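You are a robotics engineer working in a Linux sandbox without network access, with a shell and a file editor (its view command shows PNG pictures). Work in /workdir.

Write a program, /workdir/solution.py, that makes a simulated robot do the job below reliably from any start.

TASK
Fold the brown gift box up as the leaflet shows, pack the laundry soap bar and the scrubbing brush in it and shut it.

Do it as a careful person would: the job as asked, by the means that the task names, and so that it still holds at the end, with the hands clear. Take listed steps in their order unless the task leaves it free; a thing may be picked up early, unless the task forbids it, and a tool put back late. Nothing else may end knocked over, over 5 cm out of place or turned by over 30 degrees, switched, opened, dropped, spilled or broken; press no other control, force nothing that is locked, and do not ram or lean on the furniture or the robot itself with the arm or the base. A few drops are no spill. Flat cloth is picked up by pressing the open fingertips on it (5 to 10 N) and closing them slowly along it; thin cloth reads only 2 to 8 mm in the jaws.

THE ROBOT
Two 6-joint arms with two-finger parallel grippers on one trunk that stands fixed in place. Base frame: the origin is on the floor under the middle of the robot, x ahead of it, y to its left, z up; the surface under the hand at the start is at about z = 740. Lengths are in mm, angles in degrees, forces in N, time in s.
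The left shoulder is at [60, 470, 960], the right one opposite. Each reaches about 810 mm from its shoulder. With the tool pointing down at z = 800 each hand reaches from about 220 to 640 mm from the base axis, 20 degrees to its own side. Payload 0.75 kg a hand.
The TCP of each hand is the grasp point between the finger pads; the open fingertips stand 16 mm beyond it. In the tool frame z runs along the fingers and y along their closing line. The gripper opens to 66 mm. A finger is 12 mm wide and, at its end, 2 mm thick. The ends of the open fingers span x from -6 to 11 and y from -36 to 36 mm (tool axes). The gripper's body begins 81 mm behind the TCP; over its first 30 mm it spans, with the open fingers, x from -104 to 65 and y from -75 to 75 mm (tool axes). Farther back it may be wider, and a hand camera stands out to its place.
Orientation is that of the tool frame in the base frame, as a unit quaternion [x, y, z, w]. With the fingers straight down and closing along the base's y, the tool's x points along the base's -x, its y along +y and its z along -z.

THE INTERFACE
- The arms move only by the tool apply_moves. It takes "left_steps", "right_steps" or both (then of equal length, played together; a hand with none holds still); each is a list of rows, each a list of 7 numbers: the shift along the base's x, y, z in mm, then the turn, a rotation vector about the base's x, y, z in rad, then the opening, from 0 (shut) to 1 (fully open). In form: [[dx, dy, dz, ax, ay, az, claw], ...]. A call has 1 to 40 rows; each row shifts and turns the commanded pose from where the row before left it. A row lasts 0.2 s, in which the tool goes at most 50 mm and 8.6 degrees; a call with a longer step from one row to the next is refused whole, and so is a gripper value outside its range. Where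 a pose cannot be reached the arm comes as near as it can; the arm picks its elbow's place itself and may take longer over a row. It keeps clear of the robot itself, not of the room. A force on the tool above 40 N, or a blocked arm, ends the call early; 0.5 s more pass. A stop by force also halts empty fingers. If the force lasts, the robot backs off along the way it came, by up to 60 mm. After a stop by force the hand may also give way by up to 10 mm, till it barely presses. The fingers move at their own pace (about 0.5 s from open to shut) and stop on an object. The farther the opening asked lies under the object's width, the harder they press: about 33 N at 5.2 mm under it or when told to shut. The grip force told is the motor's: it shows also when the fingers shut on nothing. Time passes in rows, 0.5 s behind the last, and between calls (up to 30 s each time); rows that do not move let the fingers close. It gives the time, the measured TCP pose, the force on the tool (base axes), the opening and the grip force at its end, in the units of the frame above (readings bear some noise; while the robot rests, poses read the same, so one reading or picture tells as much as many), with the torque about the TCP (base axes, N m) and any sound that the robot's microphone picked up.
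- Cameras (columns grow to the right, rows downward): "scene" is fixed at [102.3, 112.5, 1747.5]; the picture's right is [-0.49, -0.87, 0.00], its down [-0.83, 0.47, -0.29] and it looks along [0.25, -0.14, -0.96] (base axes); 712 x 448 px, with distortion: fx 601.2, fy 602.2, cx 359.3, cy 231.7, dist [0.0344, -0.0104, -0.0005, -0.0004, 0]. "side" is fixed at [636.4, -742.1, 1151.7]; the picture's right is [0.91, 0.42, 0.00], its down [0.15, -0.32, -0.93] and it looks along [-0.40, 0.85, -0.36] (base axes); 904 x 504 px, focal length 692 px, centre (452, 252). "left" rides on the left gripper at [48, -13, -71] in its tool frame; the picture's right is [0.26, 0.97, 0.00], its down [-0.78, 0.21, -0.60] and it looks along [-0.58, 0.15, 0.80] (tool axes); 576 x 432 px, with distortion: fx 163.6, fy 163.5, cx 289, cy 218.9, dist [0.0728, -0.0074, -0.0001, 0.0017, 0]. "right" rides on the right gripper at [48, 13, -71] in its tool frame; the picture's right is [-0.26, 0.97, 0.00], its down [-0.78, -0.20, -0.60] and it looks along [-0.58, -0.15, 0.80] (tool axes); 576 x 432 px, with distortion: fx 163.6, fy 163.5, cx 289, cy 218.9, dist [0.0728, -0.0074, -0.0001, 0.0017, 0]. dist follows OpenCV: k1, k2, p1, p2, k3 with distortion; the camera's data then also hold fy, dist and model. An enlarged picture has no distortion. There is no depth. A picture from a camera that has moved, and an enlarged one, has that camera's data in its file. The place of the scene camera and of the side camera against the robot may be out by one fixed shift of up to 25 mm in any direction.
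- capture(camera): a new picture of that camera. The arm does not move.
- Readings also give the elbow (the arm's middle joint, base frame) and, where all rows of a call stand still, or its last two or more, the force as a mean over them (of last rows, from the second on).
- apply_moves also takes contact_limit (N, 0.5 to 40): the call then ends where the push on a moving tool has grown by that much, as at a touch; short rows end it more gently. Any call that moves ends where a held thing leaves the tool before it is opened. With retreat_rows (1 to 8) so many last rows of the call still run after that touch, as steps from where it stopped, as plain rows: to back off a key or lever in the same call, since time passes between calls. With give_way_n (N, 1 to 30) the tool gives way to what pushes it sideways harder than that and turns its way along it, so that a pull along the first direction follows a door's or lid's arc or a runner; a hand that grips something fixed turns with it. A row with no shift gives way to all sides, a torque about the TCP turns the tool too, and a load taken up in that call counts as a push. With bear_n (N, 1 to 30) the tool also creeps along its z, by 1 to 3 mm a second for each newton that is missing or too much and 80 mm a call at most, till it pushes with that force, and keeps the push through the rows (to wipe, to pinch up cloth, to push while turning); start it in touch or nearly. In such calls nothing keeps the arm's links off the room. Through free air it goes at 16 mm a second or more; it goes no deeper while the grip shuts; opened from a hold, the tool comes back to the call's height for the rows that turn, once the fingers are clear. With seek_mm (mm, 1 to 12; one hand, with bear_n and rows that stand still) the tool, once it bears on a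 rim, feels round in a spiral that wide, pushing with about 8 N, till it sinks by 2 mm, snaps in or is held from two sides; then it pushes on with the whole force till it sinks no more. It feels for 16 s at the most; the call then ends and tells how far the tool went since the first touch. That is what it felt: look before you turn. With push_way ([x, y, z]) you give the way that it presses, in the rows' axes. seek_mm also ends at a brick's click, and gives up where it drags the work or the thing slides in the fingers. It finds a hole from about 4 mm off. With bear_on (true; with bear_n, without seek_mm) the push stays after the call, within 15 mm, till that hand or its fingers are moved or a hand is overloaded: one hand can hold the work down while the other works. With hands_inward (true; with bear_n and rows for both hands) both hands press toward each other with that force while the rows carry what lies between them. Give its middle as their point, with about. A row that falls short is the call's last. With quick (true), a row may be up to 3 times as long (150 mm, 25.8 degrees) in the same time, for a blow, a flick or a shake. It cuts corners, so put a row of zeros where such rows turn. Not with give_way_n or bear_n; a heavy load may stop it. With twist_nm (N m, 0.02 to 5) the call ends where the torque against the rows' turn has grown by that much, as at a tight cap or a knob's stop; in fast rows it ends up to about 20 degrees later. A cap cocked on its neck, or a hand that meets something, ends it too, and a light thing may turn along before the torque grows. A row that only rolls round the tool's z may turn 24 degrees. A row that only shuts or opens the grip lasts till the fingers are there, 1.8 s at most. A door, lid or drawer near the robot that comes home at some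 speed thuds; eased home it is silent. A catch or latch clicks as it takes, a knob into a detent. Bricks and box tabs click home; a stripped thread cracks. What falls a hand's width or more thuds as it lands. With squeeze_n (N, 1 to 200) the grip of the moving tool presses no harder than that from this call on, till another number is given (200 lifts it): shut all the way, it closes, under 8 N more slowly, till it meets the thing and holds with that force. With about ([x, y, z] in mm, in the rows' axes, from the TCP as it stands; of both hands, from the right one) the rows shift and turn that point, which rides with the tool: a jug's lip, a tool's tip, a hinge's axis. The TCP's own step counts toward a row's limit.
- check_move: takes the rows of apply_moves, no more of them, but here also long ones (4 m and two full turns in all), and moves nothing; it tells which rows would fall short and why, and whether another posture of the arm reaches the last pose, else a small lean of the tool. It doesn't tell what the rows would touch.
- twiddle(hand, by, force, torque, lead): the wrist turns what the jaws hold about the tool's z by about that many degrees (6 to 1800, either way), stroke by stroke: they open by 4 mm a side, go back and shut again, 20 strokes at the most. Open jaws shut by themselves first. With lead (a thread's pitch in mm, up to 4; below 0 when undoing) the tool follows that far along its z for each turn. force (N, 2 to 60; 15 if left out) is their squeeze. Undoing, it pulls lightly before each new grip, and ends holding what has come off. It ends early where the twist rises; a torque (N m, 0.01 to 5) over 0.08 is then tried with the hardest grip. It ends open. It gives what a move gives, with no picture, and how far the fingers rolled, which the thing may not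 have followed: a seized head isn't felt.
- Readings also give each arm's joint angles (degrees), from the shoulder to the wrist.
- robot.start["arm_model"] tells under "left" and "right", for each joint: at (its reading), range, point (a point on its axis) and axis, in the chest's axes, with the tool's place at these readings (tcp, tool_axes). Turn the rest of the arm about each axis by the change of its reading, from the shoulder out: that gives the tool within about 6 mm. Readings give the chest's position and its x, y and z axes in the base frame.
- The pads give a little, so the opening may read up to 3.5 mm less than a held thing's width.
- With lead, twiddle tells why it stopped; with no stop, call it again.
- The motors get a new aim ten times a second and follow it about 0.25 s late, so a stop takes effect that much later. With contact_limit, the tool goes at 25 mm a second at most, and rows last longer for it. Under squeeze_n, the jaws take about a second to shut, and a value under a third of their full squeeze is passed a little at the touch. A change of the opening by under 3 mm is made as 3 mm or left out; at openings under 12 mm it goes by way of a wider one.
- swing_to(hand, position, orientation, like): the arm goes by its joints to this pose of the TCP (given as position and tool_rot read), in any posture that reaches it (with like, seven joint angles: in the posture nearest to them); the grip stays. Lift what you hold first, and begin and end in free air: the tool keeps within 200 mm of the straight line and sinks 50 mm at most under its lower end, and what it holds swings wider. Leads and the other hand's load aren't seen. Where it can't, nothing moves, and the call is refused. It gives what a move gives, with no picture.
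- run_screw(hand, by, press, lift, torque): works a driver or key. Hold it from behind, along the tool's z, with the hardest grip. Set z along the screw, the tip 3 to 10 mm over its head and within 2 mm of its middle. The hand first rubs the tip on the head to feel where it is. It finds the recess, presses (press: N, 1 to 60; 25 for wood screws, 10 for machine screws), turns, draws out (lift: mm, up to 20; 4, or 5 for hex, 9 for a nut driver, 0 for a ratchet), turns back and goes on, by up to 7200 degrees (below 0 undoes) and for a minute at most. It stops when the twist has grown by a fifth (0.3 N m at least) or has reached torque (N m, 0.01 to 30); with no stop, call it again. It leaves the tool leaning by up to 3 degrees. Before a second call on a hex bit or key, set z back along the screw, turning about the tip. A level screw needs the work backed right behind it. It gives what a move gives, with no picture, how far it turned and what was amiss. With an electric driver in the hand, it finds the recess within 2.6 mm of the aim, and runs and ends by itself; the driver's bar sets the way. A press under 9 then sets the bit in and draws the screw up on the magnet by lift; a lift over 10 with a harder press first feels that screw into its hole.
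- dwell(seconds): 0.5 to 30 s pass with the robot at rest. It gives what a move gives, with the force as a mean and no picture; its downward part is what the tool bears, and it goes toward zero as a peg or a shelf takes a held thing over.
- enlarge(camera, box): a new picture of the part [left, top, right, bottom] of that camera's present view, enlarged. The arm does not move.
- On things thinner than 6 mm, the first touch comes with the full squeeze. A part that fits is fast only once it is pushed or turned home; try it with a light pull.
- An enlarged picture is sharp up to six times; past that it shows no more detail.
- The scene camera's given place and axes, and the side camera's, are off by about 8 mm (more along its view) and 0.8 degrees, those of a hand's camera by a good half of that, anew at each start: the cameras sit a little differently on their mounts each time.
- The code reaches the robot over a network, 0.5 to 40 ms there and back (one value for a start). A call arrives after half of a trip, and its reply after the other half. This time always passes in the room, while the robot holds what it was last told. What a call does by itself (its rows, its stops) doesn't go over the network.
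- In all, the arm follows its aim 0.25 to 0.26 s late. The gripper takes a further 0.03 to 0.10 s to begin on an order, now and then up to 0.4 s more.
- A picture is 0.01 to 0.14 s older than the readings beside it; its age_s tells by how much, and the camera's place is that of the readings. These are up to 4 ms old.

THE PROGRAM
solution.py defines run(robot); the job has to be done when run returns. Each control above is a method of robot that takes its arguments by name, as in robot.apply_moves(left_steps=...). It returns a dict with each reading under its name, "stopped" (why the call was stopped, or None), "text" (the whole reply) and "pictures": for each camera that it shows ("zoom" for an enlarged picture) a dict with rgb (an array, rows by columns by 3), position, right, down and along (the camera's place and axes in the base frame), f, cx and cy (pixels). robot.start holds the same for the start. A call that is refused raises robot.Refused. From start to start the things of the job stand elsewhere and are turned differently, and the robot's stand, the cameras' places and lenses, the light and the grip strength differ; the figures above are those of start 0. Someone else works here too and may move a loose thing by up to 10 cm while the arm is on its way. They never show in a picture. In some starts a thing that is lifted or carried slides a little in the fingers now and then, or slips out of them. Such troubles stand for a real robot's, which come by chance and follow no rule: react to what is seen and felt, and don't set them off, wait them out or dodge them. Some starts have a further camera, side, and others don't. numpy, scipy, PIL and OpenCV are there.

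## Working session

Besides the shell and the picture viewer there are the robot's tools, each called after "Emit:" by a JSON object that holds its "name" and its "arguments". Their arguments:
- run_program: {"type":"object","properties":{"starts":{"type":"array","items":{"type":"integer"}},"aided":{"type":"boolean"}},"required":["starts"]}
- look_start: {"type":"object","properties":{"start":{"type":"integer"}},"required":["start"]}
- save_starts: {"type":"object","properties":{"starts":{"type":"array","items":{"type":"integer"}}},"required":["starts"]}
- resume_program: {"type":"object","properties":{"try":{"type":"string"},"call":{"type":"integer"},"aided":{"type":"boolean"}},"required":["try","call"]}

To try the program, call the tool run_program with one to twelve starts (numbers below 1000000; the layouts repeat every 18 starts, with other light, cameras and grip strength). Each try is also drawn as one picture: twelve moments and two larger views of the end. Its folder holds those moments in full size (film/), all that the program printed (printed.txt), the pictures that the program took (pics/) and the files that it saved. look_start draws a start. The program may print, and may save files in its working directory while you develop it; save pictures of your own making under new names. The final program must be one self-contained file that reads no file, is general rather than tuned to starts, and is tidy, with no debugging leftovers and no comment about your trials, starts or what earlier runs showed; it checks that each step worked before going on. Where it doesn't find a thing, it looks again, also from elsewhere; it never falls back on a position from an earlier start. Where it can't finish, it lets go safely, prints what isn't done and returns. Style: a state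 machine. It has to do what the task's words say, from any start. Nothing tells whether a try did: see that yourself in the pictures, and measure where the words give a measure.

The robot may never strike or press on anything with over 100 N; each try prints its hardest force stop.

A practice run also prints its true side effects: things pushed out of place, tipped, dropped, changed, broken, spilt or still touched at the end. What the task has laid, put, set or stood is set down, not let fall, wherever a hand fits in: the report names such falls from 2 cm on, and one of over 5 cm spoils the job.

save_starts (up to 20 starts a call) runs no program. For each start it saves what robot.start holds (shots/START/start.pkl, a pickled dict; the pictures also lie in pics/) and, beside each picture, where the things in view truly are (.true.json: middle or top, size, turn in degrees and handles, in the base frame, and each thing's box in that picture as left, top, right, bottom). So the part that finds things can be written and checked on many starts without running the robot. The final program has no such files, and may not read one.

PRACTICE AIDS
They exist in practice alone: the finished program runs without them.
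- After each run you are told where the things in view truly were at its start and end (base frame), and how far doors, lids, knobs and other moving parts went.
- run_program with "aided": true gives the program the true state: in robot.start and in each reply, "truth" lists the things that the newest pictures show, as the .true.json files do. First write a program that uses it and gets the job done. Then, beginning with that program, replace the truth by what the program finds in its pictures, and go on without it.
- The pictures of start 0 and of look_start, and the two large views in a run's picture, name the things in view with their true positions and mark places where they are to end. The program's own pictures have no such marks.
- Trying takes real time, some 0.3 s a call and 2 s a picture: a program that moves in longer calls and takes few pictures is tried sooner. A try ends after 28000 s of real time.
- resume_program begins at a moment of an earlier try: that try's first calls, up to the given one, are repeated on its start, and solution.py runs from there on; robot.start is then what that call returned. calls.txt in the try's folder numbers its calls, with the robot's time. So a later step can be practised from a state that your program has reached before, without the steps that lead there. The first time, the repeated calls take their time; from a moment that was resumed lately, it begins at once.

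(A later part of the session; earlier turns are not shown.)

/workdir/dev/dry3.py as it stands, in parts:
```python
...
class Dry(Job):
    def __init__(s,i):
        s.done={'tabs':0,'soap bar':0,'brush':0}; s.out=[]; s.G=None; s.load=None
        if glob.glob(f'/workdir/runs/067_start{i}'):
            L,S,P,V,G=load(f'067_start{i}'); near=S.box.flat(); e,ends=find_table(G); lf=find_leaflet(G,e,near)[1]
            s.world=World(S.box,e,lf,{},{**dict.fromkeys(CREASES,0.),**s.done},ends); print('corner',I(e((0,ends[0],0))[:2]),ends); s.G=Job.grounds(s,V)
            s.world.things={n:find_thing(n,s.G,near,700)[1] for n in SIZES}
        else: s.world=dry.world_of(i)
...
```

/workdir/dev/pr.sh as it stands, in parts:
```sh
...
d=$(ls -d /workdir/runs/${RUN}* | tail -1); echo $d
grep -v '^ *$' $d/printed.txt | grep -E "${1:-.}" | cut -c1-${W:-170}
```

```bash
cd /workdir && cat > dev/sec.py <<'EOF'
# usage: sec.py RUN REGEX [which..] : prints the sections (from a '==' line to the next) whose head matches
import sys,re,glob,os
W=int(os.environ.get('W',150))
for run in sys.argv[1].split(','):
    L=[l.rstrip() for l in open(glob.glob('/workdir/runs/'+run)[-1]+'/printed.txt') if l.strip()]
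    heads=[i for i,l in enumerate(L) if l.startswith('== ')]+[len(L)]
    secs=[(a,b) for a,b in zip(heads,heads[1:]) if re.search(sys.argv[2],L[a])]
    if len(sys.argv)>3: secs=[secs[int(k)] for k in sys.argv[3:] if -len(secs)<=int(k)<len(secs)]
    print('-----',run)
    for a,b in secs:
        for l in L[a:b]:
            if os.environ.get('G') and not re.search(os.environ['G'],l) and not l.startswith('== '): continue
            l=re.sub(r' p bar=.*?(\||$)',r' \1',l) if not os.environ.get('ITEMS') else l
            l=re.sub(r'\[\(\[|\]\)\]|\.(?=[,\]])','',l)
            print(re.sub(' +',' ',l)[:W])
EOF
python3 dev/sec.py 068_start8,068_start0,068_start11,068_start3,068_start14,068_start12,068_start1 RollOver 0
```

```text
----- 068_start8
== RollOver inner wall right cost 1.8 z -2,4,-9 tip 51,-193,52 anchor 55,120,3 -0,-3,-10
 glance err 3,-2,-1
 glance err 1,-3,-0
 lag 0, -6, -2 tip 48,-162,70 F 2,4,-1 A 58,119,5 F -0,-4,-22 t=551 #394 (347,-29,-18) fw=54 wt=4.1 iw=15
 lag 1, -3, 0 tip 48,-105,87 F 3,4,-1 A 58,119,5 F 0,-4,-23 t=553 #395 (347,-29,-18^2) fw=84 bw=1.8
 lag 2, -1, 1 tip 48,-94,84 F 4,6,-2 A 58,119,5 F 1,-3,-22 t=554 #396 (347,-29,-18^2) fw=91 wt=9 iw=19
 lag 2, 4, 5 tip 49,-90,74 F 4,9,-2 A 58,119,5 F 0,-3,-22 t=555 #397 (347,-29,-18^1) wt=32 iw=26 bw=0.6 lfe=100 rfe=96
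 lag -1, 5, 1 tip 53,-89,68 F 3,8,-4 A 58,119,5 F 0,-3,-22 t=556 #398 (347,-29,-18) wt=51 lfe=101
 lag -3, 4, 2 tip 55,-89,55 F 3,8,-7 A 58,119,5 F -0,-3,-21 t=556 #399 (347,-29,-18) wt=65 iw=35 rfe=97
 lag -3, 4, 1 tip 55,-89,46 F 2,6,-3 A 58,119,5 F 1,-4,-23 t=557 #400 (347,-29,-18) wt=62 iw=54 ls=88 lfe=98 rfe=95
 lag -2, 4, 1 tip 55,-92,34 F -2,-2,-6 A 58,119,5 F 1,-4,-24 t=558 #401 (347,-29,-18) wt=65 iw=65 lfe=95 rfe=94
 lag -0, 2, 2 tip 53,-89,24 F -1,-3,-4 A 58,119,5 F 2,-5,-22 t=559 #402 (347,-29,-18) fw=88 wt=69 iw=75 lfe=89 rfe=89
 lag 0, 0, -1 tip 51,-88,18 F -5,-9,2 A 58,119,5 F 1,-4,-24 t=560 #403 (347,-29,-18) wt=70 iw=83
 lag -0, -2, -3 tip 51,-86,17 F -3,-8,1 A 58,119,5 F 1,-3,-22 t=561 #404 (347,-29,-18) iw=90
 pinch 8.0 tip 52,-78,14 F 0,-3,-1 A 58,119,5 F 2,-3,-24 t=563 #406 (347,-29,-18) fw=90 iw=110 rs=88
 glance err 2,-1,-0
 pressed tip 52,-81,14 F 2,3,-2 A -70,-73,64 F -3,1,-24 t=575 #418 (347,-32,-18) wt=72 iw=108
 NOTE heard: click, click
 eased tip 51,-84,13 F 2,3,-2 A -70,-72,63 F -4,3,-23 t=576 #419 (347,-32,-18) wt=82 iw=98
 rocked tip 48,-86,14 F 3,5,-2 A -71,-72,62 F 3,-4,-22 t=580 #425 (347,-32,-18) wt=88 iw=91
 done t=588 #431 (347,-32,-18) fw=90 wt=88 iw=91 ls=89 lfe=90 lbe=91 rs=89 rfe=90 rbe=96 rlw=1.4? | err 4,-3,-0
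#### LID_EDGES t=588 #431 (347,-32,-18) fw=90 wt=88 iw=91 ls=89 lfe=90 lbe=91 rs=89 rfe=90 rbe=96 rlw=1.4? 
----- 068_start0
== RollOver inner wall right cost 3.2 z 2,4,-9 tip -51,-193,53 anchor -25,120,3 -3,0,-10
 glance err 2,-3,-0
 glance err -0,-4,-1
 lag 7, -8, 0 tip -49,-156,68 F -9,3,1 A -25,119,5 F -2,-3,-21 t=490 #354 (373,27,46) fw=60 wt=2.9 iw=8.8
 lag 3, -3, 0 tip -50,-103,87 F -9,3,1 A -25,119,5 F -1,-4,-21 t=492 #355 (373,27,46^3) fw=85 wt=4.1 iw=10 bw=2.8
 lag -1, 2, 0 tip -51,-96,85 F -8,3,1 A -25,119,5 F -3,-4,-22 t=492 #356 (373,27,46^2) fw=90 wt=7.1 iw=12
 lag -10, 12, 0 tip -52,-101,78 F -5,4,-1 A -25,119,4 F -2,-3,-22 t=494 #357 (373,27,46) wt=15 iw=19 bw=-0.0 lfe=92
 lag -9, 10, 3 tip -53,-98,66 F 4,4,-4 A -25,119,4 F -2,-4,-22 t=494 #358 (373,27,46) wt=51 iw=21
 lag 4, -2, 2 tip -53,-82,55 F 6,2,-4 A -25,119,4 F -1,-3,-22 t=496 #359 (373,27,46) wt=76 iw=19 lfe=94 rfe=96
 lag 3, -1, 1 tip -53,-84,46 F -2,-1,-4 A -25,119,4 F -2,-3,-22 t=496 #360 (373,27,46) wt=87 iw=21 rfe=94
 lag 2, 0, -0 tip -54,-86,35 F 0,-2,-5 A -25,119,4 F -2,-4,-22 t=498 #361 (373,27,46) wt=98 iw=24 ls=90 lfe=93 rfe=93
 lag -2, 2, 1 tip -52,-90,24 F 3,-2,-6 A -25,119,4 F -2,-3,-23 t=499 #362 (373,27,46) iw=43 lfe=92
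 lag -2, -1, -2 tip -50,-89,19 F -0,-2,-4 A -25,119,4 F -1,-3,-22 t=500 #363 (373,27,46) iw=54
 lag 0, -3, -4 tip -50,-86,18 F 4,-4,-6 A -25,119,4 F -2,-3,-22 t=502 #364 (373,27,46) iw=61 lfe=91 rfe=91
 pinch 8.3 tip -50,-78,21 F -2,-5,4 A -25,118,4 F 0,-2,-20 t=504 #366 (374,26,46^1) wt=74 iw=106 bw=0.7 lfe=90 rfe=90
 glance err -10,4,-0 fw-5 wt-6 iw+4
 pressed tip -50,-89,20 F -4,0,5 A 71,-72,63 F 1,-1,-25 t=515 #377 (384,17,44) wt=76 iw=105 rs=89
 NOTE heard: click, click
 eased tip -50,-91,19 F -6,-0,2 A 71,-72,61 F -0,-0,-23 t=516 #378 (384,17,44) wt=92 iw=87
 rocked tip -52,-98,19 F -7,-1,5 A 71,-70,59 F -2,-0,-26 t=521 #384 (384,17,44) wt=95 iw=84
 done t=530 #390 (385,17,44) fw=90 wt=95 iw=84? ls=90 lfe=90 lbe=98 rs=90 rfe=90? rbe=96 | err 1,-3,0 wt-5
#### LID_EDGES t=530 #390 (385,17,44) fw=90 wt=95 iw=84? ls=90 lfe=90 lbe=98 rs=90 rfe=90? rbe=96 
----- 068_start11
== RollOver inner wall right cost 2.2 z 0,4,-9 tip 30,-194,50 anchor 25,120,3 3,0,-10
 glance err 4,-4,0
 glance err 3,-5,-0
 lag -0, -4, -1 tip 29,-164,67 F 2,5,-1 A 27,121,3 F -1,-2,-22 t=579 #392 (435,7,-18) fw=53 wt=4.0 iw=13 rlw=0.8
 lag 0, -1, -0 tip 29,-106,88 F 3,7,-1 A 27,121,3 F -0,-3,-22 t=581 #393 (435,7,-18^2) fw=83 bw=2.4
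 lag 1, 1, 0 tip 29,-94,85 F 5,8,-2 A 27,121,3 F -1,-2,-21 t=582 #394 (435,7,-18^2) fw=90 wt=8.5 iw=16
 lag 1, 4, 5 tip 30,-90,74 F 5,10,-3 A 27,121,3 F -0,-2,-22 t=582 #395 (435,7,-18) wt=33 iw=24 bw=0.4 lfe=93
 lag -1, 4, 4 tip 32,-88,65 F 5,10,-3 A 27,121,3 F -0,-2,-22 t=584 #396 (435,7,-18) wt=55
 lag -2, 3, 2 tip 32,-89,55 F 3,9,-3 A 27,121,3 F -2,-1,-21 t=585 #397 (435,7,-18) wt=74 rs=87 rfe=95
 lag -2, 1, 1 tip 32,-88,46 F 3,8,-3 A 27,121,3 F -1,-1,-22 t=586 #398 (435,7,-18) wt=86 iw=26 ls=89 rs=89
 lag -2, 1, 1 tip 32,-88,34 F -1,-3,-6 A 27,121,3 F -1,-1,-22 t=587 #399 (435,7,-18) wt=98 iw=27 ls=90 lfe=93 rs=90 rfe=93
 lag -1, 0, -0 tip 31,-87,25 F -1,-3,-6 A 27,121,3 F 0,-3,-22 t=588 #400 (435,7,-18) iw=40
 lag -0, 1, 1 tip 30,-89,16 F -6,-13,2 A 27,121,3 F 0,-2,-23 t=589 #401 (435,7,-18) iw=57 lfe=92 rfe=92
 lag -0, -1, -2 tip 30,-87,16 F -4,-14,2 A 27,121,3 F -1,-2,-21 t=590 #402 (434,6,-18) fw=90 wt=97 iw=62 lfe=90 rfe=90
 pinch 21.2 tip 30,-80,17 F -1,-5,-2 A 27,119,4 F -2,-1,-21 t=592 #404 (434,4,-18) fw=89 wt=87 iw=78 ls=89 lfe=90 rs=89 rfe=90
 pinch 13.8 tip 31,-80,18 F 6,7,-3 A 27,119,4 F -4,-1,-20 t=592 #405 (434,4,-18) fw=90 wt=71 iw=103 ls=88 rs=88 rfe=90
 pinch 8.4 tip 32,-80,18 F -4,-16,-1 A 27,119,4 F -4,1,-18 t=593 #406 (435,4,-17) wt=72 iw=108 rfe=90
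 glance err 2,-6,-1
 pressed tip 32,-78,18 F 1,1,4 A -69,-73,60 F 1,-2,-25 t=605 #417 (436,3,-18)
 NOTE heard: click, click
 eased tip 36,-81,18 F -1,-2,1 A -69,-72,59 F -1,0,-22 t=606 #418 (436,3,-18) wt=80 iw=99
 rocked tip 33,-84,16 F 5,9,-1 A -69,-72,59 F -0,1,-26 t=610 #424 (436,3,-18)
 done t=618 #430 (436,3,-18) fw=90 wt=80 iw=99 ls=89 lfe=90 lbe=96 llw=0.8 rs=89 rfe=90 rbe=91 rlw=0.8? | err 5,-4,0 wt+10 iw-9
#### LID_EDGES t=618 #430 (436,3,-18) fw=90 wt=80 iw=99 ls=89 lfe=90 lbe=96 llw=0.8 rs=89 rfe=90 rbe=91 rlw=0.8? 
----- 068_start3
== RollOver inner wall right cost 1.6 z -2,4,-9 tip 51,-193,52 anchor 55,120,3 1,-2,-10
 glance err -6,5,0 iw-5
 glance err -7,4,-0 iw-5
 lag -1, -3, 0 tip 50,-164,68 F 2,5,-1 A 56,119,3 F 4,-3,-22 t=641 #432 (382,24,-27) fw=53 wt=4.4 iw=14
 lag -0, -2, -2 tip 49,-106,89 F 2,7,-1 A 56,119,3 F 3,-3,-20 t=643 #433 (382,24,-27^3) fw=83 bw=2.6
 lag 1, 0, -0 tip 49,-94,86 F 2,7,-2 A 56,119,3 F 4,-3,-18 t=644 #434 (382,24,-27^2) fw=91 wt=8.0 iw=17 bw=2.0
 lag 2, 3, 4 tip 50,-90,74 F 3,10,-3 A 56,119,3 F 3,-3,-20 t=644 #435 (382,24,-27^1) wt=32 iw=26 bw=1.0 lfe=105 rfe=97
 lag 1, 3, 4 tip 52,-87,66 F 3,9,-4 A 56,119,3 F 3,-2,-21 t=646 #436 (382,24,-27) wt=54 bw=-0.0 lfe=107 rfe=97
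 lag -1, 2, 1 tip 53,-88,56 F 2,9,-7 A 56,119,3 F 2,-2,-20 t=647 #437 (382,24,-27) wt=59 iw=38 lfe=106
 lag -2, 1, 1 tip 54,-87,46 F 2,8,-5 A 56,119,3 F 2,-2,-21 t=648 #438 (382,24,-27) wt=54 iw=60 lfe=101 rfe=95
 lag -1, 2, 1 tip 54,-90,34 F -0,-2,-6 A 56,119,3 F 3,-3,-22 t=648 #439 (382,24,-27) wt=57 iw=71 lfe=97 rfe=94
 lag -1, 2, 1 tip 53,-89,24 F 0,-1,-4 A 56,119,3 F 4,-4,-21 t=649 #440 (382,24,-27) fw=88 wt=60 iw=83 lfe=93 rs=86 rfe=89
 lag -1, 1, -1 tip 53,-89,18 F -3,-10,2 A 56,119,3 F 4,-3,-21 t=650 #441 (382,24,-27) iw=94 lfe=92
 lag -1, 0, -2 tip 53,-88,16 F -4,-11,0 A 56,119,3 F 4,-3,-22 t=651 #442 (382,24,-27) iw=102 lfe=91
 pinch 8.1 tip 53,-78,13 F 0,-5,-1 A 56,119,3 F 4,-3,-24 t=653 #444 (382,24,-27) fw=90 wt=64 iw=116 lfe=90 rs=88
 glance err -6,5,-0 wt+4 iw-6 lfe+5 rs-4
 pressed tip 54,-81,13 F 1,4,-5 A -72,-71,62 F 2,-1,-23 t=665 #453 (382,21,-27) wt=65 iw=115
 NOTE heard: click, click
 eased tip 54,-84,12 F 0,-0,-2 A -71,-71,60 F -2,-0,-22 t=667 #454 (382,21,-27) fw=90 wt=81 iw=98 rs=89
 rocked tip 55,-90,11 F 1,7,-2 A -72,-70,59 F 3,-3,-20 t=672 #460 (382,20,-27) fw=90 wt=83 iw=96 lfe=91 rfe=91
 done t=681 #466 (382,20,-27) fw=90 wt=83 iw=96 ls=91 lfe=90 lbe=94 rs=89 rfe=90 rbe=95 rlw=1.0? | err -5,5,-0 wt+7 iw-6 lfe-5
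#### LID_EDGES t=681 #466 (382,20,-27) fw=90 wt=83 iw=96 ls=91 lfe=90 lbe=94 rs=89 rfe=90 rbe=95 rlw=1.0? 
----- 068_start14
== RollOver inner wall right cost 3.6 z 2,4,-9 tip 31,-193,52 anchor 25,120,3 2,-1,-10
 glance err 0,-2,-0 iw-4
 glance err -2,1,1 iw-4
 lag 5, -6, -1 tip 28,-161,69 F -1,0,4 A 29,114,4 F 0,-3,-22 t=653 #462 (464,-33,8) fw=57 wt=3.1 iw=11
 lag 3, -5, -2 tip 30,-102,90 F 8,5,-1 A 29,114,4 F 1,-3,-21 t=655 #463 (464,-33,8^3) fw=86 wt=4.2 iw=12 bw=3.0
 lag 1, 2, 1 tip 31,-96,85 F 10,7,-1 A 29,114,4 F 0,-3,-19 t=656 #464 (464,-33,8^2) fw=91 wt=9 iw=17 bw=1.7
 lag -4, 9, 3 tip 34,-95,76 F 11,8,-3 A 29,114,4 F 0,-2,-20 t=657 #465 (464,-33,9) wt=27 iw=24 bw=-0.0 lfe=99 rfe=95
 lag -6, 9, 3 tip 35,-95,66 F 9,7,-3 A 29,114,4 F 1,-2,-20 t=658 #466 (464,-33,9) wt=55 lfe=101 rfe=96
 lag -6, 7, -0 tip 35,-95,57 F 8,8,-8 A 29,114,4 F 1,-2,-19 t=659 #467 (464,-33,9) wt=67 iw=32 rs=86 rfe=97
 lag 2, -2, 3 tip 28,-84,44 F 5,5,-3 A 29,114,4 F 1,-3,-21 t=660 #468 (464,-33,9) wt=69 iw=46 lfe=96 rs=87 rfe=95
 lag 3, -1, 3 tip 27,-86,32 F -2,-3,-4 A 29,114,4 F 2,-2,-21 t=661 #469 (464,-33,9) wt=78 iw=50 lfe=94 rs=88 rfe=94
 lag 1, -0, -0 tip 29,-87,26 F 1,-2,-4 A 29,114,4 F 1,-2,-20 t=662 #470 (464,-33,9) fw=88 wt=86 iw=54 ls=89 lfe=90 rs=89 rfe=90
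 lag -1, 1, -0 tip 31,-90,18 F -5,-6,-1 A 29,114,4 F 1,-2,-21 t=663 #471 (464,-33,9) fw=89 wt=93 iw=61 ls=90 rs=90
 lag -1, -1, -2 tip 31,-87,16 F -8,-11,2 A 29,114,4 F 0,-2,-21 t=664 #472 (464,-33,9) wt=94 iw=67
 pinch 8.2 tip 33,-79,18 F 3,-3,-0 A 28,113,4 F -1,0,-19 t=666 #474 (465,-35,9) fw=90 wt=73 iw=108 ls=88 rs=88
 TROUBLE no free way for the arms t=669 #476 (465,-35,9) wt=73 iw=107
 done t=676 #481 (466,-38,9) fw=90 wt=74 iw=105 ls=88 lfe=90 lbe=93 llw=1.3 rs=88 rfe=90? rbe=92 | err 1,-2,-0 wt-51 iw+43 lfe+6
----- 068_start12
== RollOver inner wall right cost 1.6 z -2,4,-9 tip 51,-194,51 anchor 55,100,3 1,-2,-10
 glance err 7,-4,-0 iw-5
 glance err 6,-4,-0 iw-5
 lag -2, -4, -2 tip 50,-163,70 F 1,5,-1 A 56,101,6 F -2,-4,-22 t=590 #393 (369,28,-27) fw=49 wt=4.5 iw=22 rlw=1.0
 lag -0, -2, -1 tip 49,-105,88 F 1,6,-2 A 56,101,6 F -0,-3,-22 t=592 #394 (369,28,-27^2) fw=80 bw=2.1
 lag 0, 0, 1 tip 49,-94,85 F 1,7,-3 A 56,101,6 F -1,-4,-21 t=593 #395 (369,28,-27^1) fw=91 wt=5.9 bw=1.2
 lag 2, 3, 4 tip 50,-89,74 F 2,10,-4 A 56,101,6 F -1,-3,-20 t=594 #396 (369,28,-27) wt=22 iw=36 bw=0.4 lfe=103 rfe=96
 lag 0, 3, 4 tip 51,-87,66 F 2,9,-4 A 56,101,6 F -2,-4,-21 t=594 #397 (369,28,-27) wt=44 iw=37 lfe=107 rfe=97
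 lag -1, 2, 1 tip 53,-89,56 F 1,8,-6 A 56,101,6 F -2,-3,-21 t=596 #398 (369,28,-27) wt=56 iw=42
 lag -1, 1, 2 tip 53,-88,45 F 2,8,-5 A 56,101,6 F -2,-4,-21 t=596 #399 (369,28,-27) wt=51 iw=64 lfe=102 rfe=95
 lag -1, 1, 0 tip 53,-88,35 F -1,-2,-7 A 56,101,6 F -1,-5,-21 t=597 #400 (369,28,-27) iw=76 lfe=98 rfe=94
 lag 0, 2, 0 tip 53,-89,25 F -0,-1,-4 A 56,101,6 F -1,-3,-22 t=598 #401 (369,28,-27) fw=88 iw=90 lfe=94 rfe=89
 lag -0, 0, -3 tip 52,-88,20 F -3,-8,-2 A 56,101,6 F -1,-4,-24 t=599 #402 (369,28,-27) iw=100 lfe=92
 lag -1, -2, -4 tip 52,-86,18 F -2,-10,-2 A 56,101,6 F -2,-4,-21 t=600 #403 (369,28,-27) wt=52 iw=105 lfe=92
 pinch 8.1 tip 53,-78,16 F 1,-2,0 A 56,101,6 F -0,-4,-25 t=602 #405 (369,28,-27) fw=90 wt=59 iw=121 lfe=90 rs=88
 glance err 6,-3,-1 wt+8 iw-10 lfe+5 rs-4
 pressed tip 53,-79,16 F -1,-3,-4 A -70,-70,66 F 1,-1,-25 t=610 #412 (369,28,-27) wt=60 iw=120
 eased tip 53,-84,15 F 2,4,-2 A -70,-70,65 F 1,-1,-22 t=611 #413 (369,26,-28) wt=69 iw=108
 rocked tip 53,-86,16 F 2,6,-2 A -70,-70,65 F 4,-2,-25 t=616 #419 (369,26,-28) wt=70 iw=107
 TROUBLE the tabs did not click t=620 #421 (380,47,-26) fw=52 wt=39 iw=71 rs=84 rfe=88
 done t=628 #426 (380,47,-26) fw=52 wt=39 iw=71 ls=92 lfe=90 lbe=92 rs=84 rfe=88 rbe=96 rlw=1.0? | err 8,-3,-0 wt-6 iw+4 lfe+5
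----- 068_start1
== RollOver inner wall right cost 3.1 z 3,4,-8 tip -50,-193,53 anchor -55,100,3 -2,-1,-10
 glance err 8,-1,1
 glance err 6,-1,1
 lag 3, -8, -4 tip -46,-158,73 F 0,1,2 A -54,100,4 F -1,-4,-22 t=604 #436 (406,117,27) fw=56 wt=3.2 iw=13
 lag 1, -2, 1 tip -47,-104,87 F 5,4,-2 A -54,100,4 F 0,-4,-21 t=606 #437 (406,117,27^2) fw=84 wt=4.1 iw=14 bw=1.8
 lag -1, 1, 1 tip -47,-94,85 F 7,5,-4 A -54,100,4 F -1,-5,-22 t=607 #438 (406,117,27^2) fw=91 wt=8.6 iw=18 rfe=97
 lag -4, 7, 4 tip -48,-94,75 F 9,7,-5 A -54,100,4 F 0,-3,-21 t=608 #439 (406,117,27) fw=92 wt=26 iw=26 bw=0.0 lfe=100 rfe=118
 lag -7, 8, 1 tip -47,-94,68 F 11,7,-8 A -54,100,4 F -1,-3,-20 t=609 #440 (406,117,27) wt=45 iw=30 lfe=101 rfe=121
 lag -11, 5, -7 tip -44,-96,64 F 11,10,-14 A -54,100,4 F -1,-3,-21 t=610 #441 (406,117,27) wt=35 iw=58 lfe=100 rfe=118
 lag -12, 1, -13 tip -42,-93,60 F 9,10,-19 A -54,100,4 F 0,-3,-21 t=611 #442 (406,117,27) wt=24 iw=78 lfe=97 rfe=109
 lag -12, -2, -21 tip -41,-91,56 F 6,6,-29 A -53,100,4 F 0,-5,-22 t=612 #443 (406,117,27) iw=83 ls=82 lfe=96 rfe=106
 lag -8, -8, -29 tip -40,-83,54 F 10,4,-32 A -53,100,4 F 0,-4,-20 t=612 #444 (406,117,27) wt=25 iw=85 lfe=95 rs=86 rfe=105
 lag -3, -8, -10 tip -45,-82,26 F -3,-6,-17 A -54,100,4 F 1,-4,-23 t=613 #445 (406,117,27) fw=90 wt=37 iw=106 ls=85 lfe=90 rfe=91
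 lag 1, -7, -6 tip -49,-81,20 F -9,-11,-5 A -54,98,4 F -0,1,-19 t=615 #446 (405,113,26) wt=42 iw=111 ls=86 lfe=90 rfe=90
 pinch 8.3 tip -47,-78,22 F 7,-3,3 A -54,98,4 F 1,-0,-21 t=616 #448 (407,114,27^1) fw=90 wt=57 iw=123 bw=1.0 ls=87 rs=87
 glance err 8,2,0 wt+10 iw-10 ls-6 lfe+4
 pressed tip -47,-80,19 F 0,-0,-1 A 74,-74,68 F -2,3,-23 t=628 #459 (408,111,27) wt=61 iw=119 bw=-0.2
 eased tip -48,-83,18 F 2,0,-1 A 74,-73,67 F -0,1,-22 t=629 #460 (407,110,27) wt=69 iw=107
 rocked tip -42,-86,24 F 2,1,2 A 74,-74,67 F -3,3,-23 t=634 #466 (407,110,27) wt=70 iw=106
 TROUBLE the tabs did not click t=638 #468 (398,129,26) fw=51 wt=39 iw=70 ls=81 lfe=88 rs=86 rfe=88
 done t=647 #473 (398,129,26) fw=51 wt=39 iw=70 ls=81 lfe=88 lbe=91 rs=86 rfe=88? rbe=97 | err 7,-0,-0 wt-7 iw+7 lfe+5
```

```bash
cd /workdir
python3 dev/sec.py 068_start0,068_start3 'ShutLid' | head -90
```

```text
----- 068_start0
== ShutLid lid left cost 1.2 z -0,-7,-7 tip -0,281,49 anchor 0,-71,61 -3,6,-7
 glance err 2,-4,-0 wt-5 iw+6 lfe+6 rfe+5
 glance err 1,-3,-0 wt-5 iw+6 lfe+6 rfe+4
 over tip 3,-0,139 F 6,-3,-2 A 2,-62,60 F 0,1,-16 t=925 #674 (343,-26,-27) bw=91 l=43 llw=90
 down tip 0,-12,108 F -2,-1,-3 A -0,-122,110 F -1,-4,4 t=929 #676 (343,-26,-27) l=61
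 glance err 2,-4,1 wt-5 iw+6 l+9 lfe+6 rfe+5
 poised 162 tip -1,-11,108 F -1,-0,-4 A 0,-110,89 F 1,4,-2 t=931 #679 (343,-26,-27)
 lag 2, 0, 5]), ([ 0, 0, -1 tip -4,-4,116 F -9,2,3 A -1,-95,79 F 1,4,-2 t=932 #680 (343,-26,-27) l=54
 lag 2, -0, 3]), ([-1, -1, -1 tip -3,-3,118 F -7,3,2 A 0,-84,72 F 1,4,-2 t=933 #681 (343,-26,-27) l=54
 lag 0, -3, 4]), ([-2, 1, 2 tip -3,0,118 F 2,-4,-2 A 2,-75,67 F 2,8,-1 t=934 #682 (343,-26,-27) bw=88 l=56 lf=57
 lag -6, -5, 2]), ([-5, 5, 1 tip 2,4,119 F 7,-8,-7 A 7,-68,68 F -1,13,-3 t=935 #683 (348,-27,-26) bw=86 l=57 lf=60
 lag -9, -6, -3]), ([-8, 5, -0 tip 4,4,120 F 12,-13,-10 A 9,-67,69 F -5,12,5 t=936 #684 (350,-29,-25) l=57 lf=61
 lag -14, -8, -6]), ([-12, 8, 0 tip 8,4,117 F 15,-16,-16 A 14,-68,69 F -6,16,5 t=936 #685 (353,-30,-24) bw=84 l=61 lf=55 lbe=97
 lag -15, -9, -9]), ([-11, 10, 1 tip 9,3,115 F 18,-17,-21 A 14,-71,69 F -8,11,4 t=938 #686 (353,-30,-24) l=62 lf=50 lbe=93 llw=90
 lag -15, -8, -0]), ([-12, 14, 4 tip 9,0,102 F 7,-11,-10 A 16,-78,65 F -9,8,5 t=938 #687 (357,-24,-23) bw=85 l=70 lf=21 rlw=92
 let go tip -0,-13,94 F -1,-1,-3 A -2,-126,112 F -1,-5,3 t=940 #688 (351,-20,-23) bw=90 l=72 lf=-0.9
 lag -1, -2, 5 tip -2,-14,85 F -1,1,-3 A -2,-126,112 F -2,-5,2 t=942 #689 (351,-20,-23) l=77
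 lag -1, -2, 4 tip -1,-14,75 F 2,-2,-3 A -2,-126,112 F -3,-5,3 t=942 #690 (351,-20,-23) l=83
 down tip -3,-12,66 F 3,-1,-3 A -2,-126,112 F -2,-4,2 t=943 #691 (351,-20,-23) l=88
 down tip -4,-12,64 F -2,-0,-11 A -2,-126,112 F -1,-4,2 t=944 #692 (351,-20,-23) l=89 lf=-4.0
 down tip -4,-12,64 F -2,1,-12 A -2,-126,112 F -1,-5,1 t=945 #693 (351,-20,-23)
 down tip -4,-12,64 F 1,0,-17 A -2,-126,112 F -2,-5,3 t=946 #694 (351,-20,-23) l=89 lf=-16
 done t=952 #699 (351,-20,-23) fw=90 wt=94 iw=85 bw=51 l=51 ls=91 lfe=90 lbe=90 llw=90 rs=90? rfe=90 rbe=96? rlw=92 | err 3,-4,-1 wt-4 iw+5 lf+93 lfe+
== ShutLid lid left cost 0.5 z 1,-2,-10 tip 0,118,163 anchor 0,-71,61 -3,5,-8
 glance err 2,-4,-1 wt-4 iw+5 lf+93 lfe+7 rfe+6
 glance err 1,-4,0 wt-4 iw+5 lf+94 lfe+6 rfe+5 rbe+10
 over tip 34,52,146 F 5,-19,-10 A 2,-68,62 F 1,10,-24 t=969 #708 (351,-20,-23^1) fw=90 l=58 lfe=91 rfe=90
 down tip 1,2,102 F -1,-0,-3 A 0,-123,110 F -1,-4,2 t=973 #710 (315,-92,-31) fw=90 bw=63 lfe=90 lbe=94 rfe=90 rbe=93
 glance err 37,68,8 wt-4 iw+5 bw+27 l+5 lf+94 lfe+7 lbe+4 rfe+6 rbe+6
 TROUBLE the box is not where it was t=973 #711 (315,-92,-31)
 done t=981 #716 (315,-92,-31) fw=90 wt=94 iw=85 bw=51? l=51 ls=91 lfe=90 lbe=94 llw=90 rs=90 rfe=90 rbe=93? rlw=91 | err 2,-4,-0 wt-4 iw+5 lfe+7 rfe+
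== ShutLid lid left cost 1.2 z 2,-4,-9 tip -1,117,161 anchor 0,-71,61 -3,6,-7
 glance err 2,-5,-0 wt-4 iw+5 lfe+7 rfe+6
 glance err -1,-2,0 wt-4 iw+5 lfe+7 rfe+6
 over tip 27,36,157 F 5,-13,-16 A 10,-70,61 F -2,6,-16 t=997 #725 (326,-103,-40) fw=90 bw=65 l=57 rfe=90
 down tip 22,5,127 F 7,-9,-16 A 4,-123,114 F -1,-4,2 t=1001 #727 (295,-141,-41) fw=90 bw=66 l=56 lbe=96 rbe=99 rlw=90
 glance err 19,47,10 iw+4 bw+24 l-7 lfe+7 rfe+6 rbe-7
 TROUBLE the box is not where it was t=1002 #729 (295,-141,-41)
 done t=1010 #734 (296,-139,-40) fw=90 wt=94 iw=86 bw=52? l=49 lf=3.3 ls=91 lfe=90 lbe=96 llw=90 rs=90 rfe=90 rbe=99? rlw=90 | err 6,1,-0 iw+4 l-5 lfe
== ShutLid lid left cost 3.5 z 3,-6,-7 tip 0,140,160 anchor 36,-71,61 -5,4,-7
 glance err 6,1,-0 iw+4 l-5 lfe+7 rfe+6 rbe+5 rlw+4
 glance err 3,2,-0 wt-4 iw+5 l-6 lfe+6 rfe+6 rbe+5 rlw+4
 over tip 23,28,155 F 6,-8,-10 A 36,-67,53 F -1,-1,-2 t=1027 #744 (295,-154,-46) bw=64 l=58 lfe=90 rfe=90 rbe=98
 down tip 33,19,144 F 0,-7,-19 A 35,-123,112 F -2,-3,2 t=1031 #746 (293,-168,-51) bw=65 l=57 lbe=100 rbe=99 rlw=89
 glance err 4,16,1 iw+4 bw+20 l-28 rfe+6 rlw+5
 poised 114 tip 21,34,142 F -1,-8,-19 A 34,-114,89 F 1,-1,-1 t=1033 #750 (293,-168,-51) bw=66 l=56 lbe=102 brush=274,-130,758,-140,0
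 lag -29, -7, -10]), ([-4, 0, -1 tip 35,28,102 F 4,-6,-8 A 37,-92,81 F 1,3,-1 t=1035 #751 (280,-205,-68) lbe=102 rbe=100
 lag -30, -8, -7]), ([-3, -1, -2 tip 35,29,100 F -9,-6,-11 A 36,-82,75 F 1,3,-2 t=1036 #752 (280,-205,-68)
 lag -30, -8, -6]), ([-2, -0, -2 tip 35,29,99 F -1,-7,-12 A 36,-73,71 F 1,3,-2 t=1036 #753 (280,-205,-68) rbe=102
 lag -25, -8, -1]), ([ 1, -0, 0 tip 31,25,93 F -4,-7,-8 A 34,-67,68 F 2,7,-1 t=1038 #754 (281,-206,-68) bw=74 l=54 lbe=98 rbe=98 rlw=86
 lag -26, -9, -4]), ([-0, -1, -1 tip 32,26,92 F 2,-8,-13 A 34,-66,70 F 2,2,7 t=1038 #755 (281,-206,-68) l=53 rbe=97
 lag -27, -6, -9]), ([-2, -0, -1 tip 35,24,92 F 3,-8,-13 A 35,-65,69 F 3,6,-1 t=1039 #756 (282,-210,-68) l=54
 lag -26, -4, -13]), ([-4, -1, -5 tip 36,22,92 F -2,-7,-18 A 36,-63,73 F -0,-3,2 t=1040 #757 (282,-211,-67) rbe=98
 lag -25, -4, -17]), ([-4, -1, -4 tip 35,21,91 F 0,-7,-19 A 36,-68,72 F -2,-3,4 t=1041 #758 (282,-211,-68) bw=75
 let go tip 35,19,91 F -0,-5,-19 A 37,-121,112 F -1,-4,2 t=1043 #759 (282,-211,-68) bw=77 rbe=102 rlw=88 brush=274,-173,758,-158,0
 lag -22, -0, -27 tip 36,17,91 F 13,-5,-23 A 37,-122,112 F -1,-4,2 t=1044 #760 (282,-212,-68) bw=78 rbe=101 rlw=91
 lag -20, 4, -36 tip 38,15,91 F 8,-5,-28 A 37,-122,112 F -1,-4,3 t=1044 #761 (282,-215,-68)
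 done t=1052 #766 (318,-104,-105) fw=90 wt=92 iw=88 bw=63? l=49 lf=6.0 ls=91 lfe=90 lbe=96 llw=90 rs=91 rfe=90 rbe=97? rlw=91 | err 12,-23,90 l-21 lf+
== ShutLid lid left cost 1.0 z 3,-5,-8 tip 1,130,170 anchor 0,-71,61 -3,6,-7
 glance err 12,-23,90 bw+15 l-21 lf+18 rfe+6 rbe+6 rlw-70
 TROUBLE the box is not where it was t=1060 #768 (318,-104,-105) bw=48 rbe=96
 done t=1067 #773 (318,-104,-105) fw=90 wt=92 iw=88 bw=48? l=49 lf=6.0 ls=91 lfe=90 lbe=96? llw=90 rs=91 rfe=90 rbe=96 rlw=91 | err 2,-5,-1 l-19 lf+16
== ShutLid lid right cost 1.3 z -5,-3,-8 tip -19,133,170 anchor -18,-71,61 -1,7,-7
 glance err 1,-6,-0 bw+12 l-18 lf+14 lfe+6 rfe+6
 glance err -3,-6,-1 l-17 lf+13 lfe+6 rfe+5
 over tip -20,50,155 F 1,-13,-13 A -22,-62,61 F -1,1,-19 t=1109 #798 (410,-112,-125) fw=90 wt=93 iw=86 bw=63 l=58 lfe=91 lbe=99 rfe=91 brush=418,-70,7
 down tip -22,2,106 F 2,-2,-3 A -22,-124,108 F -5,-5,3 t=1113 #800 (347,-67,-108) fw=90 lfe=90 lbe=98 rfe=90? rbe=97
 glance err 60,-51,-18 iw+4 bw+27 lf+13 lfe+6
 TROUBLE the box is not where it was t=1114 #802 (347,-67,-108)
 done t=1119 #807 (347,-67,-108) fw=90 wt=93 iw=86 bw=51? l=51 lf=6.0 ls=91 lfe=90 lbe=98 llw=90 rs=90 rfe=90? rbe=97 rlw=91 | err 21,-11,179 iw+4 l+3
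 TROUBLE the box does not look as it should t=1119 #807 (347,-67,-108)
Not done: shut the lid; see that the lid stays shut. Last trouble: the box does not look as it should
END t=1119 #807 (347,-67,-108) fw=90 wt=93 iw=86 bw=51? l=51 lf=6.0 ls=91 lfe=90 lbe=98 llw=90 rs=90 rfe=90? rbe=97 rlw=91 
----- 068_start3
== ShutLid lid left cost 3.6 z -0,-7,-7 tip -36,278,57 anchor -18,-71,61 -3,5,-8
 glance err -6,2,0 wt+10 iw-10 lfe-4 rfe+7
 glance err -6,3,0 wt+10 iw-10 lfe-5 rfe+7
 over tip -33,1,140 F -2,-1,-3 A -18,-68,63 F -0,3,-19 t=1038 #712 (398,1,-37) fw=90 l=43
 down tip -34,-11,110 F -1,0,-3 A -20,-125,111 F -1,-5,3 t=1042 #714 (398,1,-37) fw=90 bw=90 l=61
 glance err -6,2,-0 wt+10 iw-10 lfe-4 rfe+7
 poised 155 tip -34,-11,109 F -2,0,-3 A -20,-111,92 F 0,4,-1 t=1044 #717 (398,1,-37)
 lag 1, 1, 2]), ([-1, -0, -0 tip -35,-10,111 F -0,-0,2 A -19,-94,79 F 0,5,-2 t=1045 #718 (398,1,-37) l=61
 lag -2, -2, 2]), ([-0, 1, 1 tip -34,-7,110 F -2,-3,-2 A -18,-86,71 F -0,9,-2 t=1046 #719 (398,1,-37) bw=86 l=65 lf=61
 lag -4, -3, 1]), ([0, 4, 4 tip -33,-4,111 F -2,-5,-8 A -17,-78,65 F -1,10,1 t=1047 #720 (399,1,-37) bw=85 l=66 lf=72
 lag -6, -4, -0]), ([-0, 3, 4 tip -32,-3,113 F 4,-6,-10 A -17,-68,65 F -1,12,3 t=1048 #721 (400,0,-37) l=65 lf=88 lbe=92
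 lag -8, -4, -6]), ([-2, 3, 3 tip -30,-4,114 F 5,-9,-16 A -16,-67,66 F -4,6,10 t=1048 #722 (401,-1,-36) l=64 lf=91
 lag -10, -3, -11]), ([-2, 6, 5 tip -28,-6,112 F 11,-10,-21 A -14,-70,63 F -3,3,10 t=1050 #723 (402,-3,-36) bw=86 lf=90
 lag -11, -5, -15]), ([-3, 5, 6 tip -28,-5,111 F 15,-10,-27 A -14,-70,63 F -3,6,9 t=1050 #724 (402,-3,-36) bw=84 l=66 lf=88
 lag -11, -4, -17]), ([-2, 6, 7 tip -28,-7,108 F 13,-8,-27 A -13,-75,61 F -4,3,12 t=1052 #725 (402,-3,-36) l=67 lf=82 lbe=91 brush=388,31,758,-127,0
```

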